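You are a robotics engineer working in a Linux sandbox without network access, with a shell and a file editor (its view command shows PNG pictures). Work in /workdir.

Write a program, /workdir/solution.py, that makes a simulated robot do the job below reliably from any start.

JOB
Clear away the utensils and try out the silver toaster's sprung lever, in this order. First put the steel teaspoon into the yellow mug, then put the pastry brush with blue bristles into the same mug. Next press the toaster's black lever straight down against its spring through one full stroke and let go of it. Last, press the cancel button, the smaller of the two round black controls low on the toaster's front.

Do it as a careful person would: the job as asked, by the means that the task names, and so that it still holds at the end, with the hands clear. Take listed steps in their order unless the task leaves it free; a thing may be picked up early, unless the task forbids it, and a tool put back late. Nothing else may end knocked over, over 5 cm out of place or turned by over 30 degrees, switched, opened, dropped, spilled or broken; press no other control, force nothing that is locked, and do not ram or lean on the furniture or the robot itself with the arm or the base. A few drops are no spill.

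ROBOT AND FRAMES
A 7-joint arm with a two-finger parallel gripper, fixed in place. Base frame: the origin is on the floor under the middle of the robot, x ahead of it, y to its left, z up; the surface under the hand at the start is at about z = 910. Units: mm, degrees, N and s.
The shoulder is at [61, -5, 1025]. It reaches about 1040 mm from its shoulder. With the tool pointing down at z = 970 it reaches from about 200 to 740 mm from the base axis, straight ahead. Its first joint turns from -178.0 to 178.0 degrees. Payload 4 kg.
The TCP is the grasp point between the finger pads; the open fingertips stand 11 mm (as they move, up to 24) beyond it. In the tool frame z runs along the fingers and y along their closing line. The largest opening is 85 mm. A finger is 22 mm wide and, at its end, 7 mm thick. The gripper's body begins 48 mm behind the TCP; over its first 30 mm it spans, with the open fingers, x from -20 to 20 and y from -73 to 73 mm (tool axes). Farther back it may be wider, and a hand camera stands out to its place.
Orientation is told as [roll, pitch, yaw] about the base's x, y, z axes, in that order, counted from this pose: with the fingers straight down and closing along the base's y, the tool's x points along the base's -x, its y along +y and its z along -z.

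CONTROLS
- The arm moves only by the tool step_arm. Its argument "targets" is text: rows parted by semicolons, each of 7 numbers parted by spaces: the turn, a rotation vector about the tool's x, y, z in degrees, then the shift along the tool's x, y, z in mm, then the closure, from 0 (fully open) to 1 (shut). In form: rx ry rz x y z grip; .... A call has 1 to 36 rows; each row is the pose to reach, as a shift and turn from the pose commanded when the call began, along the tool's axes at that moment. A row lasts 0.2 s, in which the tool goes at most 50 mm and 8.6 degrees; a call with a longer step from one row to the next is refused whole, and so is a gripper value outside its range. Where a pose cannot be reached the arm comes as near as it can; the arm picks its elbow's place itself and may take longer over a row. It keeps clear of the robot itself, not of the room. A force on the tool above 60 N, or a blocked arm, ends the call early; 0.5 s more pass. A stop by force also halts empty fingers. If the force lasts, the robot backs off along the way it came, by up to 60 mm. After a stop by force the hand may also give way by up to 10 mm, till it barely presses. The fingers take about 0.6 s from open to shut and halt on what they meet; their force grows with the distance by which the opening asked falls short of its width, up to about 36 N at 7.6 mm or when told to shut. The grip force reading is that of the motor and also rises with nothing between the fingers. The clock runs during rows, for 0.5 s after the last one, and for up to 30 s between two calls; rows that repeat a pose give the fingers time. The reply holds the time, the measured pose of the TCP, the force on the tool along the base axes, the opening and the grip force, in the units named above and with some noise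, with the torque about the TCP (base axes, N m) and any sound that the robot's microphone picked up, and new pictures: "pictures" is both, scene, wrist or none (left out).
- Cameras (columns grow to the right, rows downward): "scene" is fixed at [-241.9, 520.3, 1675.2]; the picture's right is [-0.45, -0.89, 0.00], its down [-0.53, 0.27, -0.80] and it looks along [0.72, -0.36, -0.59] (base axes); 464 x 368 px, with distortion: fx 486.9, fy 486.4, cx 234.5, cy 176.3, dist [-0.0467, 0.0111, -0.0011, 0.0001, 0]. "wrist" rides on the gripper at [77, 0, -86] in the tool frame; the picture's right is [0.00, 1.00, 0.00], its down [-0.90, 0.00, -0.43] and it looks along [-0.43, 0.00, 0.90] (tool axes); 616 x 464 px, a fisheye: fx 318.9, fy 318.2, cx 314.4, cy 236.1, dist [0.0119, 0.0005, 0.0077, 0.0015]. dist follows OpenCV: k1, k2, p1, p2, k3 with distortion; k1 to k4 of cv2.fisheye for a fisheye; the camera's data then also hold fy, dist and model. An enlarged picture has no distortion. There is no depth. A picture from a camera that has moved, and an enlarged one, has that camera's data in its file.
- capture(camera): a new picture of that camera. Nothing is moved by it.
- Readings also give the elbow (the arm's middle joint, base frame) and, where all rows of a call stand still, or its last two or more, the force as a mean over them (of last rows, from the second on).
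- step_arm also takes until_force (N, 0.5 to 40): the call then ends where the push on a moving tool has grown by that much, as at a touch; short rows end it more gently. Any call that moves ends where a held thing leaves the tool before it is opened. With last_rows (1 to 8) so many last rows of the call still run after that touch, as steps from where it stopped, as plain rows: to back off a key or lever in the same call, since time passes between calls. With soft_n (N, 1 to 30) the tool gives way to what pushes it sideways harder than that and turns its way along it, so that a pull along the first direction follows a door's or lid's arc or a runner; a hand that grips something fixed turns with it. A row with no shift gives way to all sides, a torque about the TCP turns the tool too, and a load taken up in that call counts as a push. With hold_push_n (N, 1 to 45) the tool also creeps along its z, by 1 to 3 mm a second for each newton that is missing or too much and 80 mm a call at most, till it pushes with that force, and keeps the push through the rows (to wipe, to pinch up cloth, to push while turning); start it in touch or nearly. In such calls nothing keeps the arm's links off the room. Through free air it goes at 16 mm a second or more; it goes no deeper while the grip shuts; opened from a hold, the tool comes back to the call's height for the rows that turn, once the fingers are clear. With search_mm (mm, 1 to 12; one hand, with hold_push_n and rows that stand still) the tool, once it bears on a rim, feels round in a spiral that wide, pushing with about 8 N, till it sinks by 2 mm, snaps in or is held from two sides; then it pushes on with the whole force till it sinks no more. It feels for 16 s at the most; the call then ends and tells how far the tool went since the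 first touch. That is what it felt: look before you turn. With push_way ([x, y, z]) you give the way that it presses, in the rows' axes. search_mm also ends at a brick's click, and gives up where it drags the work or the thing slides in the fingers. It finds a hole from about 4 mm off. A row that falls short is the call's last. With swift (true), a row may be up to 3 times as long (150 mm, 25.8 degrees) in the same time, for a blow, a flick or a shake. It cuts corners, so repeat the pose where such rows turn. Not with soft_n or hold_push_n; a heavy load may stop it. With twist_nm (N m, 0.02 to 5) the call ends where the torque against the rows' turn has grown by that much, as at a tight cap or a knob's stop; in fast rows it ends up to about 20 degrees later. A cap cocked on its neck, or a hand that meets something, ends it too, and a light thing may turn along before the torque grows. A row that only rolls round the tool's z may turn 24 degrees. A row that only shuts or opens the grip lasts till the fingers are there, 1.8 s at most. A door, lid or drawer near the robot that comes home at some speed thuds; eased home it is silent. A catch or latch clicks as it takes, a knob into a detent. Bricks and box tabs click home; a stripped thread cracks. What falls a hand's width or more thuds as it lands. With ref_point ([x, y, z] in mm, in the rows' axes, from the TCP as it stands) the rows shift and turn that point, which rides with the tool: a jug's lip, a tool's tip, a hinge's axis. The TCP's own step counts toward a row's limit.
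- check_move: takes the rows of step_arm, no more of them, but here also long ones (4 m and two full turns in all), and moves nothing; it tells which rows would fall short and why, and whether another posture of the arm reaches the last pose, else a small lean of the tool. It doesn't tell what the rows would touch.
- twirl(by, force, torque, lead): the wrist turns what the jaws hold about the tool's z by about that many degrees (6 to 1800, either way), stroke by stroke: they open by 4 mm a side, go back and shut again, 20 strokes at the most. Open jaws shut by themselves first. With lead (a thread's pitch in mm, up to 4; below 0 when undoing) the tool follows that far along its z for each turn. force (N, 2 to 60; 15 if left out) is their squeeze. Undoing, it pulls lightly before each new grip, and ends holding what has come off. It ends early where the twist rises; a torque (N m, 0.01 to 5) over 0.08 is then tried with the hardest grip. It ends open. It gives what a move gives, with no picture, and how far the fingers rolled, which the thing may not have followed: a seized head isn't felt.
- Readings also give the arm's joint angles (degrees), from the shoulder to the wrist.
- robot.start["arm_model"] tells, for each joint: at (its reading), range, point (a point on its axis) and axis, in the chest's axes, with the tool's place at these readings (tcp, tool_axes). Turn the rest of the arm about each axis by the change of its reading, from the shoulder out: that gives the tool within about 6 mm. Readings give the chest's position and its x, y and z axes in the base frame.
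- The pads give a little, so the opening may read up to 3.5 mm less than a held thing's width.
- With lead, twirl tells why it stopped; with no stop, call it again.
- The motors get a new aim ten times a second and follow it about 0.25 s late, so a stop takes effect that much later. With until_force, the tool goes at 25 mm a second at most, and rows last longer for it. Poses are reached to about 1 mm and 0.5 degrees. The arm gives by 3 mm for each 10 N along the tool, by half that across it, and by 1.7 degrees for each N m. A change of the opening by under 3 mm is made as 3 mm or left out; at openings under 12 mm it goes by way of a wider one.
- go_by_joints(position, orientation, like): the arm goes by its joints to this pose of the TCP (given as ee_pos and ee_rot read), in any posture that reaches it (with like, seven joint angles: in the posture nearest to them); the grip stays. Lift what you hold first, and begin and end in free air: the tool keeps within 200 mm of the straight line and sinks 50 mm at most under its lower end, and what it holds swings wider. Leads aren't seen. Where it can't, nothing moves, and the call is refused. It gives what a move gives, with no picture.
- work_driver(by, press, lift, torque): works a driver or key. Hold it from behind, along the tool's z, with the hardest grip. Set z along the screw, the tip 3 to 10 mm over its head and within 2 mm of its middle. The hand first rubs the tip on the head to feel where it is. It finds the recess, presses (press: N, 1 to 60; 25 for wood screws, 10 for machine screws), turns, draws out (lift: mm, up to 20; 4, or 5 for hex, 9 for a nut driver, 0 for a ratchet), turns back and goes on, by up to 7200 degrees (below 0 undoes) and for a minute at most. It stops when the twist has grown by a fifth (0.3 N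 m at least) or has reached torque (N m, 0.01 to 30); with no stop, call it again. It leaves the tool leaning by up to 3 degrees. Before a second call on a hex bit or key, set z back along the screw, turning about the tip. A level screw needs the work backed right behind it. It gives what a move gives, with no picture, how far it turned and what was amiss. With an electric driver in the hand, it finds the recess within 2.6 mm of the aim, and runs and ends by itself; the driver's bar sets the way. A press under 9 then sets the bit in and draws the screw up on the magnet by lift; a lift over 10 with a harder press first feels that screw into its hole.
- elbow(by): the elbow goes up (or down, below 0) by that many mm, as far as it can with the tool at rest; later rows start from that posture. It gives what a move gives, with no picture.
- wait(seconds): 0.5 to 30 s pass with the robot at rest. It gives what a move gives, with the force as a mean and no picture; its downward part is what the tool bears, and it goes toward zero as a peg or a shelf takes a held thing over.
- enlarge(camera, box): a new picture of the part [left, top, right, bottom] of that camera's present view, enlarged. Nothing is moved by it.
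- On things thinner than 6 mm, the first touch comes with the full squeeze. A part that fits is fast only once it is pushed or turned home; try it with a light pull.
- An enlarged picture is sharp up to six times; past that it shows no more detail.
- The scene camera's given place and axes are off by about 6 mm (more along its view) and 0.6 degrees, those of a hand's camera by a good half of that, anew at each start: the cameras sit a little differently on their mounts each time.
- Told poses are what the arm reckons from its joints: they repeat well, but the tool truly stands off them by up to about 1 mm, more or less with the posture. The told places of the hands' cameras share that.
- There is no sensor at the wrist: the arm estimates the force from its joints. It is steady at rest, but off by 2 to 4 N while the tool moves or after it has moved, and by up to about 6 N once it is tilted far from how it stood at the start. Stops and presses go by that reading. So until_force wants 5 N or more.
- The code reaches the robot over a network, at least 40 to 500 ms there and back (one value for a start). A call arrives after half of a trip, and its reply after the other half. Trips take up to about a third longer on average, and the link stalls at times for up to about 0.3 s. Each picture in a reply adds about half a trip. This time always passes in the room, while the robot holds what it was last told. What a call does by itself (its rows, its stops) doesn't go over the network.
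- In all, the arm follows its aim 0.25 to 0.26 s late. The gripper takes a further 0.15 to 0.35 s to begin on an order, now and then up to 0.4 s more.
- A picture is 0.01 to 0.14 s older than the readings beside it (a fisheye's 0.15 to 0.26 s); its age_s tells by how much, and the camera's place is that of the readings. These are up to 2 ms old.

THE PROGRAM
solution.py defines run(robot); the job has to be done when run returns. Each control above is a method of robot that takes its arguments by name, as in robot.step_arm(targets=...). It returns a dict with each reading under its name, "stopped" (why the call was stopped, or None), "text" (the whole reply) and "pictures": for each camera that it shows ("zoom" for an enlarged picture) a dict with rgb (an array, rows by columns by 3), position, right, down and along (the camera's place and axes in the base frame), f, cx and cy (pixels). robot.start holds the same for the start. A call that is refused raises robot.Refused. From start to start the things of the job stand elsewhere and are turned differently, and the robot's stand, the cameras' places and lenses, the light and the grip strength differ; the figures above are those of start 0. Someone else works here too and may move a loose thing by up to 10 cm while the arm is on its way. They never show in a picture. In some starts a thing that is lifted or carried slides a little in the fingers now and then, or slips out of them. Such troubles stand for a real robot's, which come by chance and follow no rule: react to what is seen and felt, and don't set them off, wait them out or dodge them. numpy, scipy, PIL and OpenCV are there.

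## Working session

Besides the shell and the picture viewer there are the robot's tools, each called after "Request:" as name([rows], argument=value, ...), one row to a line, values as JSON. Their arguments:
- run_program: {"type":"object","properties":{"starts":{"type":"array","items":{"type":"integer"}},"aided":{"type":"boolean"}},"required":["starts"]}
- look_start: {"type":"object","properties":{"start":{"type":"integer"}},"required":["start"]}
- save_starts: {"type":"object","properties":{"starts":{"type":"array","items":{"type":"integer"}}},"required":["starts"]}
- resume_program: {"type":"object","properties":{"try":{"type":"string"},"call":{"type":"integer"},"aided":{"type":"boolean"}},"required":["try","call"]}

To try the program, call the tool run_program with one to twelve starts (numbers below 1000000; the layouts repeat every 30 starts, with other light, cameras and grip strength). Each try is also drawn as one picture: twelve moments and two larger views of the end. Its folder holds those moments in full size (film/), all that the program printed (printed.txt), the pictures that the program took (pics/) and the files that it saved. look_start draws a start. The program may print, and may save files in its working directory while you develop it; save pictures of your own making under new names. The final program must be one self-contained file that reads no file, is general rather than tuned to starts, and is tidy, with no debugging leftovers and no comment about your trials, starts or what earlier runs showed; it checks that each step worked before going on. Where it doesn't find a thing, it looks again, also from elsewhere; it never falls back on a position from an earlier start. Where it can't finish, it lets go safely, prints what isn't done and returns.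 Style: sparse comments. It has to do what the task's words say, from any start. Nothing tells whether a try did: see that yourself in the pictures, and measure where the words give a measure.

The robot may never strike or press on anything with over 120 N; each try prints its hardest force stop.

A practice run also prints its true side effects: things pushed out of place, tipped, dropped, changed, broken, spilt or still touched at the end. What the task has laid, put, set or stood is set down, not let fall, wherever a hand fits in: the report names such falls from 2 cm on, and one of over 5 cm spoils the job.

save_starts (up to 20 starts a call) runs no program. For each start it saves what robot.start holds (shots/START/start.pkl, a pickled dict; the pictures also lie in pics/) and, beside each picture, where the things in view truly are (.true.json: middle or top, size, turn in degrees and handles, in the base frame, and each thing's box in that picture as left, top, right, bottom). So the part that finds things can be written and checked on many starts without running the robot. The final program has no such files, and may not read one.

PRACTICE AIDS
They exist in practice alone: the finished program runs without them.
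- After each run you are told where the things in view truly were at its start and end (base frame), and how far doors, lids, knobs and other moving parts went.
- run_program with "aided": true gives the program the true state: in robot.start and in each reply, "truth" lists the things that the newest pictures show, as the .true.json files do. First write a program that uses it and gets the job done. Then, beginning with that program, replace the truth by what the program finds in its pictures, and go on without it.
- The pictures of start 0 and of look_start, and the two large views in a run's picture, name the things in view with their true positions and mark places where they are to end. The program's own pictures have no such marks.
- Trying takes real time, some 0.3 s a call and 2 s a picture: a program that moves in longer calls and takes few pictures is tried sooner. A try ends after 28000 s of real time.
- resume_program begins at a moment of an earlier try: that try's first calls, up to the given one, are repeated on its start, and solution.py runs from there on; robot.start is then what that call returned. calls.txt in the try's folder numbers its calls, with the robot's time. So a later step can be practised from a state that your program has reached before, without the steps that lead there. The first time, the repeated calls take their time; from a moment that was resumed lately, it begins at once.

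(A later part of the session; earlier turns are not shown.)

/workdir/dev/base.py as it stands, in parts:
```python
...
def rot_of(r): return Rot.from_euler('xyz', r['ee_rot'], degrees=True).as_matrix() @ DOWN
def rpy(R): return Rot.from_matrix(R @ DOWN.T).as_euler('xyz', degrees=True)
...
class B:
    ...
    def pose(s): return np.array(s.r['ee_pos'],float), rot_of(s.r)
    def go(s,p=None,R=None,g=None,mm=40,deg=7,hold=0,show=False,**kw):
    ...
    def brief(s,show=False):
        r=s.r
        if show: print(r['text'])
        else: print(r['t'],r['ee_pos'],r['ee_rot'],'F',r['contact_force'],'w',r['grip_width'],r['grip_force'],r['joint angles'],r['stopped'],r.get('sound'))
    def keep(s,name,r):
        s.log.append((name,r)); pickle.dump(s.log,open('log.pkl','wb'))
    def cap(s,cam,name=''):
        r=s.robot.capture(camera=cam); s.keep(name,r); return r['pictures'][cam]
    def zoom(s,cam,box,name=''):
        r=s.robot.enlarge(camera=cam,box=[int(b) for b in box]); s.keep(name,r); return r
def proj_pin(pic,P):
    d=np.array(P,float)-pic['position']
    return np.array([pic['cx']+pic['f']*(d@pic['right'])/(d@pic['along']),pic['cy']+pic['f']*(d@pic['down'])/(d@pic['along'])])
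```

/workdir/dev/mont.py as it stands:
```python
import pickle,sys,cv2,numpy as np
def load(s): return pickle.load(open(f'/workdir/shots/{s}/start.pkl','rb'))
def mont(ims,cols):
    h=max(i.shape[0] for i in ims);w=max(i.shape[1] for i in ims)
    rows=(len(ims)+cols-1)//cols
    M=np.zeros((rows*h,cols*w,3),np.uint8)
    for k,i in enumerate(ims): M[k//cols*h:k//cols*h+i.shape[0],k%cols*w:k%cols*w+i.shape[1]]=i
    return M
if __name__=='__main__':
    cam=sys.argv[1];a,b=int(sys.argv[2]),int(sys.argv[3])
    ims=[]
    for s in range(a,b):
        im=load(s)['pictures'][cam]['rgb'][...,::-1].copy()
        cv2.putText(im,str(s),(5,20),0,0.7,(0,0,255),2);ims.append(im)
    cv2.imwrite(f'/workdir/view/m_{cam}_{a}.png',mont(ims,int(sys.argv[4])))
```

View /workdir/view/a.png

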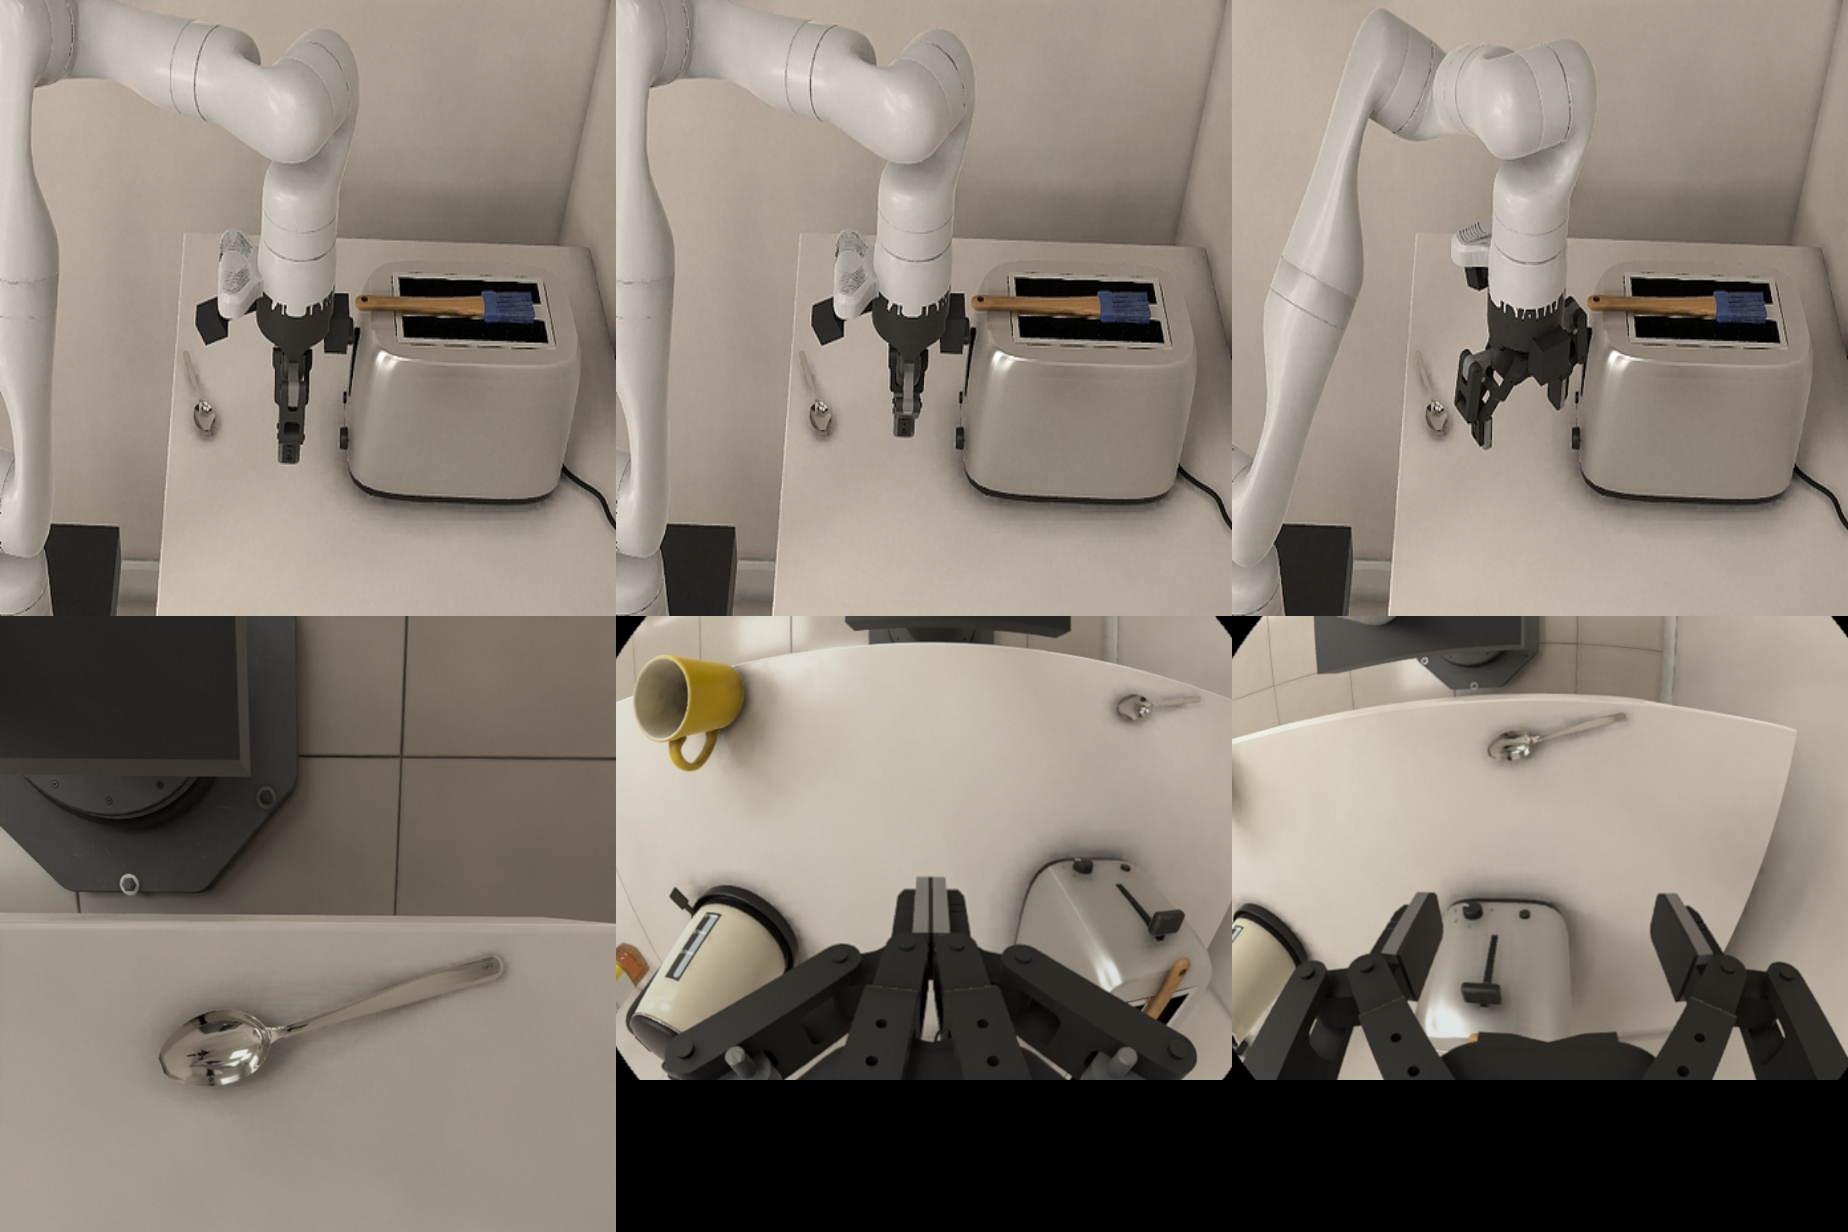

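```bash
cd /workdir; cat >> dev/base.py <<'E'
def Rt(psi,th,roll=0):
    """tool x toward azimuth psi, fingers tilted by th toward that azimuth"""
    return Rot.from_euler('ZY',[psi,-th],degrees=True).as_matrix()@np.diag([1.,-1,-1])@Rot.from_euler('z',roll,degrees=True).as_matrix()
class Kin:
    def __init__(s,start):
        m=start['arm_model']; C=np.array(start['chest axes'],float).T; c=np.array(start['chest position'],float)
        s.at=np.array(m['at']); s.lim=np.array(m['range'])[:,1]
        s.pt=np.array(m['point'])@C.T+c; s.ax=np.array(m['axis'])@C.T; s.ax/=np.linalg.norm(s.ax,axis=1)[:,None]
        s.p0=np.array(start['ee_pos'],float); s.R0=rot_of(start)
    def fk(s,q):
        Rs=Rot.from_rotvec(s.ax*np.radians(q-s.at)[:,None]).as_matrix()
        R=np.eye(3);t=np.zeros(3);P=[];A=[]
        for i in range(7):
            P.append(R@s.pt[i]+t);A.append(R@s.ax[i])
            t=t+R@(s.pt[i]-Rs[i]@s.pt[i]);R=R@Rs[i]
        return R@s.p0+t,R@s.R0,np.array(P),np.array(A)
    def ik(s,p,R,q,n=60):
        q=np.array(q,float)
        for k in range(n):
            pp,RR,P,A=s.fk(q)
            e=np.r_[(p-pp)/300,Rot.from_matrix(R@RR.T).as_rotvec()]
            J=np.vstack([np.cross(A,pp-P).T/300,A.T])
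            Ji=J.T@np.linalg.inv(J@J.T+1e-3*np.eye(6))
            g=-(q/s.lim)**5*0.3-np.array([0,0,1,0,0,0,0])*q/1000
            dq=Ji@e+(np.eye(7)-Ji@J)@g*(k<n-10)
            dq*=min(1,0.3/np.abs(dq).max())
            q=np.clip(q+np.degrees(dq),-s.lim,s.lim)
        return q,np.linalg.norm(e)
def jump(b,K,p,R,seeds=None):
    best=None
    for j7 in (-150,-70,0,70,150):
        for j5 in (-60,0,60):
            q,e=K.ik(np.array(p,float),R,[np.degrees(np.arctan2(p[1],p[0]-60)),20,0,80,j5,80,j7])
            c=e*1000+np.sum((q/K.lim)**4)+abs(q[2])/200
            if best is None or c<best[0]: best=(c,q,e)
    print('ik',best[1].round(),round(best[2],4))
    try:
        b.r=b.robot.go_by_joints(position=list(map(float,p)),orientation=list(map(float,rpy(R))),like=list(map(float,best[1]))); b.brief()
    except b.robot.Refused as e: print('refused',e)
E
cat dev/base.py > solution.py; cat >> solution.py <<'E'
def run(robot):
    b=B(robot); K=Kin(robot.start)
    sc=robot.start['pictures']['scene']
    def shot(name):
        p,R=b.pose(); u=proj_pin(sc,p-R[:,2]*140); h=200*sc['f']/np.linalg.norm(p-R[:,2]*140-sc['position'])
        r=b.robot.enlarge(camera='scene',box=[int(max(0,u[0]-h)),int(max(0,u[1]-h)),int(u[0]+h),int(u[1]+h)]); r['pose']=(p,R); r['q']=b.r['joint angles']; b.keep(name,r)
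    p=np.array([430,0,1150.]); v=p+[0,50,50]-sc['position']; v/=np.linalg.norm(v)
    z=np.array([0,0,-1.]); z-=v*(z@v); z/=np.linalg.norm(z); x=np.cross(-v,z)
    R=np.c_[x,-v,z]
    b.go([400,0,1280])
    jump(b,K,[400,0,1280],Rt(0,0))
    b.go(p,R); shot('side_open')
    b.go(g=1,hold=4); shot('side_shut')
    b.go(R=R@Rot.from_euler('z',90,degrees=True).as_matrix()); shot('front_shut')
    b.go(g=.65,hold=4); shot('front_30')
    b.go(g=0,hold=4); shot('front_open')
    b.go(R=R)
    b.go([400,0,1280],Rt(0,0))
    def w(name,box=None):
        b.cap('wrist',name)
        if box: b.zoom('wrist',box,name+'z')
    b.go([480,200,1280],Rt(0,25)); w('top',[158,60,458,360])
    b.go([600,200,1200],Rt(0,25)); w('top2',[108,0,508,400])
    b.go([400,200,1280],Rt(0,0))
    b.go(R=Rt(90,0)); b.go(R=Rt(180,0))
    b.go([400,200,1100],Rt(180,-20)); w('front',[158,60,458,360])
    b.go([400,200,1000],Rt(180,-45)); w('front2',[158,60,458,360])
    b.go([380,200,1200],Rt(180,0))
    b.go([420,60,1200],Rt(-90+360,0))
    b.go([400,60,1200],Rt(90,0))
E
python3 - <<'E'
import sys; sys.path.insert(0,'/workdir/dev')
from base import *
s=pickle.load(open('/workdir/shots/18/start.pkl','rb')); K=Kin(s)
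print(K.fk(np.array([77.2, 21.9, 109.9, 88.3, -20.5, 98.7, -149.3]))[0], K.fk(np.array([-19.4, 5.5, -22.0, 72.8, 2.0, 102.1, 88.0]))[0], K.fk(np.array([103.1, 46.1, 125.3, 87.1, -42.0, 112.8, -169.2]))[0])
print(Rt(0,25).round(2), rpy(Rt(180,0)))
E
sed -i '/b.go(\[420,60,1200\]/d;/b.go(\[400,60,1200\]/d' solution.py
```

```text
[ 3.80138278e+02 -2.97008271e-01  1.14967461e+03] [4.00533234e+02 7.03329380e-03 1.20030245e+03] [ 305.86745364  253.24573333 1142.01931979]
[[ 0.91  0.    0.42]
 [ 0.   -1.    0.  ]
 [ 0.42  0.   -0.91]] [ 0.0000000e+00  0.0000000e+00 -7.0167093e-15]
```

Request:
run_program(starts=[18])

```text
start 18: the program ran to its end; ended at 50 s after 30 calls; force stops 0; side effects: none; picture: runs/005_start18/film.png
truly, at the start (base frame, mm): teaspoon middle [271.0, 264.0, 917.0], turned -74.0 degrees; mug middle [288.0, -241.0, 957.0], turned -2.0 degrees; pastry brush middle [570.0, 200.0, 1105.0], turned 0.0 degrees; toaster lever middle [571.0, 200.0, 1036.0], slid to -0.0 (shut 0.0, open 76.0); toaster cancel button middle [465.0, 230.0, 948.0], slid to -0.0 (shut 0.0, open 2.0); kettle lid middle [608.0, -286.0, 1125.0], turned to -0.0 degrees (shut 0.0, open 82.0); toaster browning dial middle [462.0, 170.0, 948.0], turned to 100.0 degrees (shut 0.0, open 250.0); kettle middle [612.0, -313.0, 1024.0], turned -80.0 degrees; kettle switch middle [521.0, -354.0, 948.0], turned to 0.0 degrees (shut 0.0, open 14.0); toaster middle [602.0, 200.0, 1005.0], turned -90.0 degrees; kettle base middle [607.0, -282.0, 921.0], turned -80.0 degrees
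truly, at the end (base frame, mm): teaspoon middle [271.0, 264.0, 917.0], turned -74.0 degrees; mug middle [288.0, -241.0, 957.0], turned -2.0 degrees; pastry brush middle [570.0, 200.0, 1105.0], turned 0.0 degrees; toaster lever middle [571.0, 200.0, 1036.0], slid to -0.0 (shut 0.0, open 76.0); toaster cancel button middle [465.0, 230.0, 948.0], slid to -0.0 (shut 0.0, open 2.0); toaster browning dial middle [462.0, 170.0, 948.0], turned to 100.0 degrees (shut 0.0, open 250.0); toaster middle [602.0, 200.0, 1005.0], turned -90.0 degrees
truly, parts that move: toaster lever slides from 0 (shut) to 76 (open) mm: -0 at the start, -0 to -0 on the way, -0 at the end; toaster cancel button slides from 0 (shut) to 2 (open) mm: -0 at the start, -0 to -0 on the way, -0 at the end; kettle lid turns from 0 (shut) to 82 (open) degrees: -0 at the start, -0 to -0 on the way, -0 at the end; toaster browning dial turns from 0 (shut) to 250 (open) degrees: 100 at the start, 100 to 100 on the way, 100 at the end; kettle switch turns from 0 (shut) to 14 (open) degrees: 0 at the start, 0 to 0 on the way, 0 at the end
1.5 [399.2, 0.9, 1280.2] [-0.1, -0.6, -0.2] F [0.3, -1.4, 0.6] w 85.3 0.0 [22.1, 8.0, 29.1, 54.7, -4.3, 117.7, -175.5] None None
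ik [ -0.   9.  -0.  53.   0. 117.   0.] 0.0328
11.2 [400.0, 0.2, 1277.8] [0.0, 0.2, -179.9] F [-0.4, -0.8, -0.1] w 85.3 0.0 [-0.2, 8.2, 0.0, 54.0, 0.0, 117.5, 0.3] None None
13.1 [430.2, -0.3, 1151.2] [41.7, 0.3, 173.7] F [0.8, 0.5, 0.7] w 85.3 0.0 [23.2, 18.3, -6.0, 79.5, 36.4, 106.2, -32.9] None None
15.6 [430.3, 0.0, 1150.9] [41.6, 0.3, 173.8] F [1.0, 0.1, 0.8] w 0.0 26.0 [23.2, 18.2, -6.1, 79.6, 36.4, 106.1, -32.8] None None
19.0 [429.8, 0.2, 1150.8] [0.2, 41.4, 83.9] F [-0.2, -1.3, 2.4] w 0.0 25.5 [32.9, 18.0, 8.1, 79.7, 33.1, 104.1, -119.0] None None
21.3 [429.8, 0.1, 1150.8] [0.4, 41.4, 84.0] F [-0.2, -1.2, 2.5] w 29.9 0.1 [32.8, 18.1, 8.1, 79.6, 33.1, 104.1, -118.8] None None
23.7 [430.0, -0.2, 1150.7] [0.4, 41.4, 84.1] F [-0.2, 0.0, 2.3] w 85.3 0.0 [32.8, 18.1, 8.1, 79.7, 33.1, 104.0, -118.8] None None
27.1 [430.3, -0.2, 1150.6] [41.1, 0.1, 174.1] F [-2.1, -1.3, 0.8] w 85.3 0.0 [23.5, 18.0, -5.3, 79.7, 35.9, 105.7, -32.1] None None
29.0 [399.2, 0.6, 1278.6] [0.3, 0.5, 180.0] F [0.3, -0.2, 0.7] w 85.3 0.0 [0.8, 8.0, 0.7, 54.2, 0.3, 117.3, 0.0] None None
31.6 [480.8, 197.9, 1280.9] [-0.2, 24.7, 179.7] F [-1.5, 0.3, 1.0] w 85.3 0.2 [25.4, 8.9, -11.2, 58.5, 15.9, 92.1, -32.9] None None
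34.1 [600.2, 202.6, 1199.7] [0.1, 24.8, -179.7] F [-2.4, -0.8, 1.4] w 85.3 0.0 [20.9, 21.3, -9.0, 57.4, 15.1, 79.8, -28.2] None None
37.5 [415.8, 199.5, 1271.8] [0.1, 2.3, -180.0] F [-0.6, -0.4, 1.5] w 85.3 0.1 [31.4, 16.9, 2.5, 43.8, 0.5, 117.2, -28.7] None None
39.9 [415.0, 198.6, 1273.9] [0.9, 2.0, -124.6] F [0.0, -0.9, -0.6] w 85.3 0.2 [33.1, 16.7, 7.5, 43.7, -2.7, 117.5, 28.2] None None
42.1 [413.8, 197.7, 1274.8] [2.1, 1.5, -72.8] F [-1.2, -0.6, -0.3] w 85.3 0.2 [30.3, 16.5, 3.8, 43.8, -2.6, 117.4, 79.3] None None
44.9 [399.9, 200.3, 1099.8] [0.0, -19.9, -0.2] F [-1.2, 1.4, 2.2] w 85.3 0.0 [33.0, 0.1, -7.2, 99.9, 14.1, 65.3, 135.3] None None
47.2 [400.5, 200.0, 999.7] [-0.1, -44.8, 0.3] F [-2.6, 2.0, 1.0] w 85.3 0.1 [40.1, 2.7, -18.7, 133.3, 70.0, 40.7, 67.0] None None
50.1 [378.4, 199.2, 1200.3] [0.3, -0.2, 0.3] F [-1.9, -1.4, 0.2] w 85.3 0.0 [28.8, 9.3, -3.7, 68.0, 0.5, 102.4, 147.9] None None
```

```bash
cd /workdir; cat > dev/geo.py <<'E'
import numpy as np, cv2
def project(pic,P):
    d=np.asarray(P,float)-pic['position']
    x,y,z=d@pic['right'],d@pic['down'],d@pic['along']
    k=pic.get('dist')
    if pic.get('model')=='fisheye':
        r=np.hypot(x,y)+1e-9; t=np.arctan2(r,z); t2=t*t
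        s=t*(1+t2*(k[0]+t2*(k[1]+t2*(k[2]+t2*k[3]))))/r
        u,v=x*s,y*s; bad=t>1.15
    else:
        bad=z<1; z=np.where(bad,1,z); u,v=x/z,y/z
        if k is not None:
            r2=u*u+v*v; bad=bad|(r2>1.2); s=1+r2*(k[0]+r2*(k[1]+r2*k[4]))
            u,v=u*s+2*k[2]*u*v+k[3]*(r2+2*u*u),v*s+k[2]*(r2+2*v*v)+2*k[3]*u*v
    return np.stack([np.where(bad,-1e4,pic['cx']+pic['f']*u),np.where(bad,-1e4,pic['cy']+pic.get('fy',pic['f'])*v)],-1)
def plane(pic,o,a,b,ra,rb,step,grid=None):
    A,Bm=np.meshgrid(np.arange(*ra,step),np.arange(*rb,step))
    P=np.array(o,float)+A[...,None]*np.array(a)+Bm[...,None]*np.array(b)
    uv=project(pic,P).astype(np.float32)
    im=cv2.remap(pic['rgb'][...,::-1].copy(),uv[...,0],uv[...,1],cv2.INTER_CUBIC)
    if grid:
        ov=im.copy()
        for t in np.arange(np.ceil(ra[0]/grid)*grid,ra[1],grid):
            c=int((t-ra[0])/step); cv2.line(ov,(c,0),(c,9999),(0,255,0),1)
        for t in np.arange(np.ceil(rb[0]/grid)*grid,rb[1],grid):
            c=int((t-rb[0])/step); cv2.line(ov,(0,c),(9999,c),(0,255,0),1)
        im=cv2.addWeighted(im,.75,ov,.25,0)
        for t in np.arange(np.ceil(ra[0]/grid)*grid,ra[1],grid):
            c=int((t-ra[0])/step); cv2.putText(im,str(int(t)),(c-8,10),0,.33,(0,0,255),1)
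        for t in np.arange(np.ceil(rb[0]/grid)*grid,rb[1],grid):
            c=int((t-rb[0])/step); cv2.putText(im,str(int(t)),(0,c+3),0,.33,(0,0,255),1)
    return im
E
python3 - <<'E'
import sys; sys.path.insert(0,'dev')
from mont import *; from geo import *
L=dict(pickle.load(open('runs/005_start18/log.pkl','rb')))
ims=[]
for n,ax in (('side_shut',0),('front_shut',1),('front_30',1),('front_open',1)):
    r=L[n];p,R=r['pose']
    im=plane(r['pictures']['zoom'],p,R[:,ax],R[:,2],(-100,120) if ax==0 else (-100,100),(-360,40),0.45,20)
    ims.append((255*(im/255)**.6).astype(np.uint8))
cv2.imwrite('view/a.png',np.hstack(ims))
ims=[cv2.imread(f'runs/005_start18/pics/'+f) for f in sorted(__import__('os').listdir('runs/005_start18/pics')) if f.endswith('zoom.png')][-4:]
cv2.imwrite('view/b.png',mont(ims[1:],3))
E
```

```text
(no output)
```

View /workdir/view/a.png

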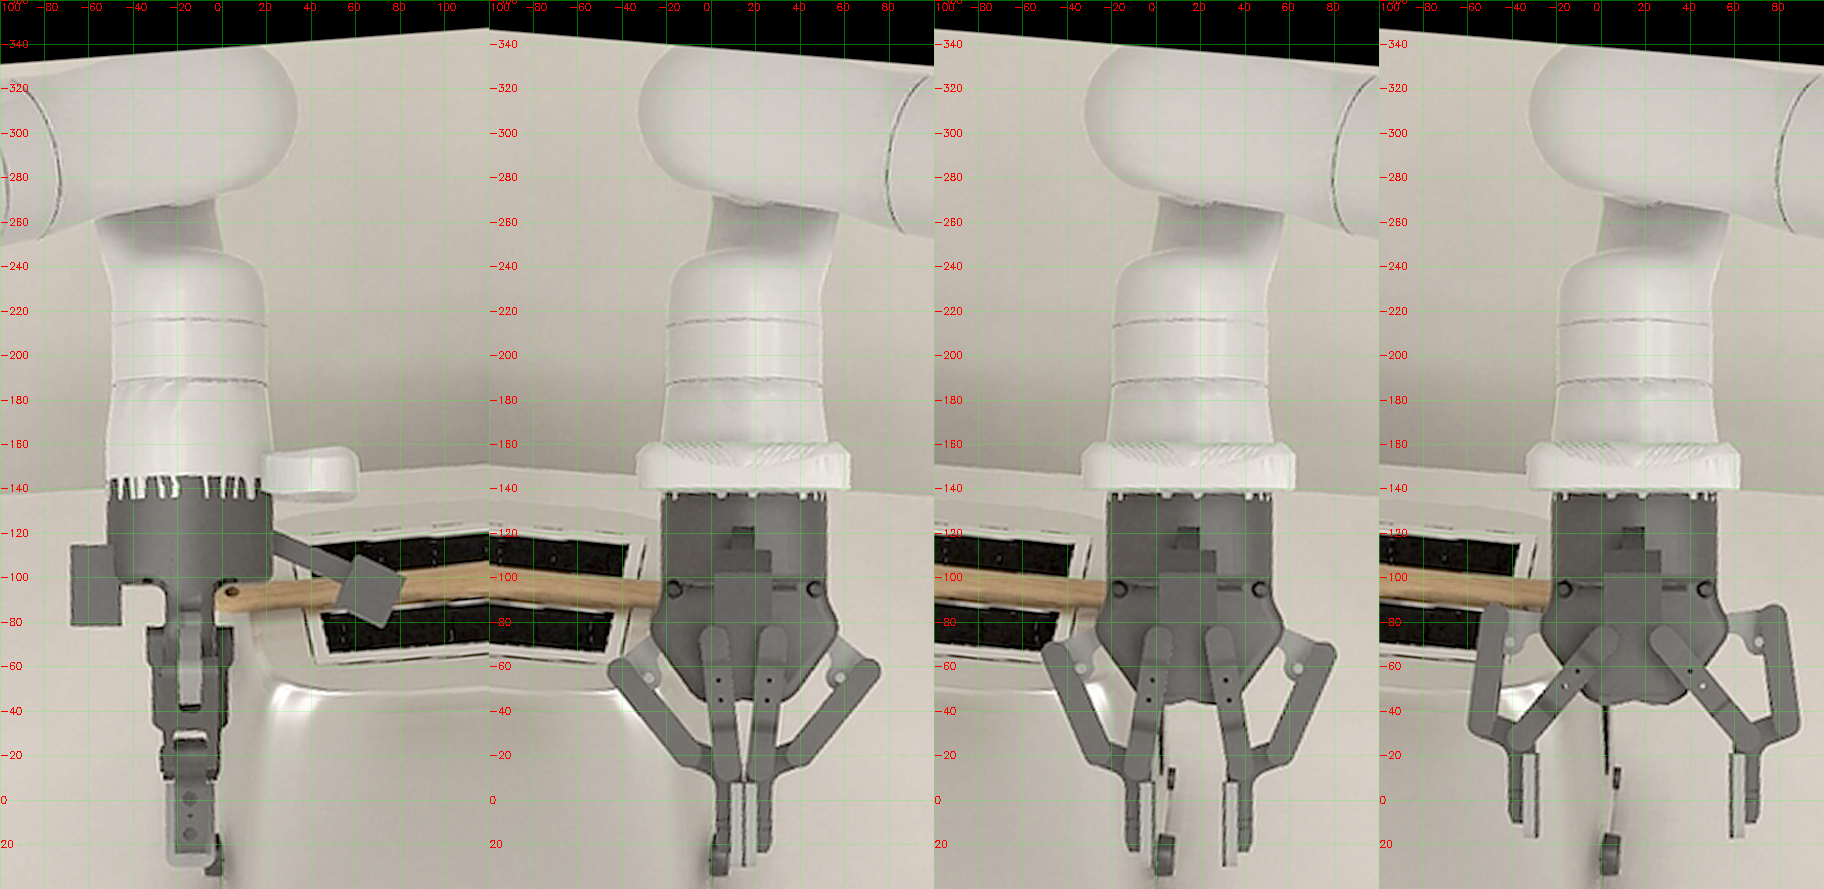

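View /workdir/view/b.png

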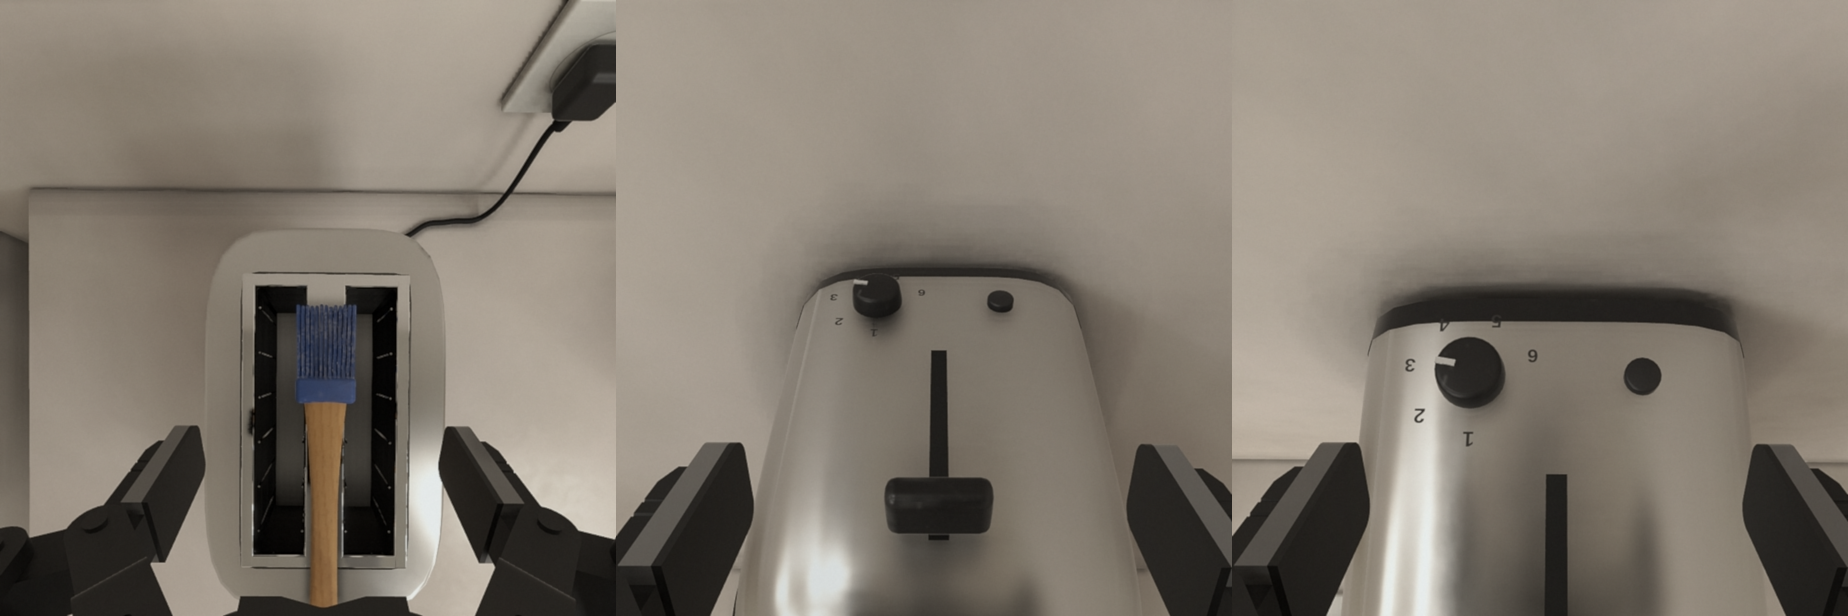

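```bash
cd /workdir; python3 - <<'E'
import sys; sys.path.insert(0,'dev')
from mont import *; from geo import *
L=dict(pickle.load(open('runs/005_start18/log.pkl','rb')))
g=lambda im:(255*(im/255)**.7).astype(np.uint8)
a=plane(L['top2z']['pictures']['zoom'],[602,200,1100],[0,1,0],[1,0,0],(-100,100),(-170,150),.45,20)
a2=plane(L['topz']['pictures']['zoom'],[602,200,1080],[0,1,0],[1,0,0],(-60,60),(-200,120),.45,20)
b=plane(L['front2z']['pictures']['zoom'],[467,200,910],[0,1,0],[0,0,1],(-100,100),(-10,120),.45,10)
c=plane(L['frontz']['pictures']['zoom'],[467,200,910],[0,1,0],[0,0,1],(-100,100),(20,200),.45,10)
sc=dict(pickle.load(open('runs/004_start18/log.pkl','rb')))['side']['pictures']['zoom']
d=plane(sc,[602,200,910],[1,0,0],[0,0,-1],(-200,-60),(-260,60),.45,20)
cv2.imwrite('view/a.png',g(np.hstack([mont([a,a[:712]*0],1)[:712],mont([a2,a2*0],1)[:712],mont([np.vstack([b,c]),b],1)[:712],mont([d,d],1)[:712]])))
ims=[plane(p,[602,200,910],[0,-1,0],[-1,0,0],(-600,700),(-400,500),2,100) for p in (L['top']['pictures']['wrist'],L['top2']['pictures']['wrist'],load(5)['pictures']['wrist'])]
ims[2]=plane(load(5)['pictures']['wrist'],[552,300,910],[0,-1,0],[-1,0,0],(-600,700),(-400,500),2,100)
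cv2.imwrite('view/b.png',np.hstack(ims))
E
```

```text
(no output)
```

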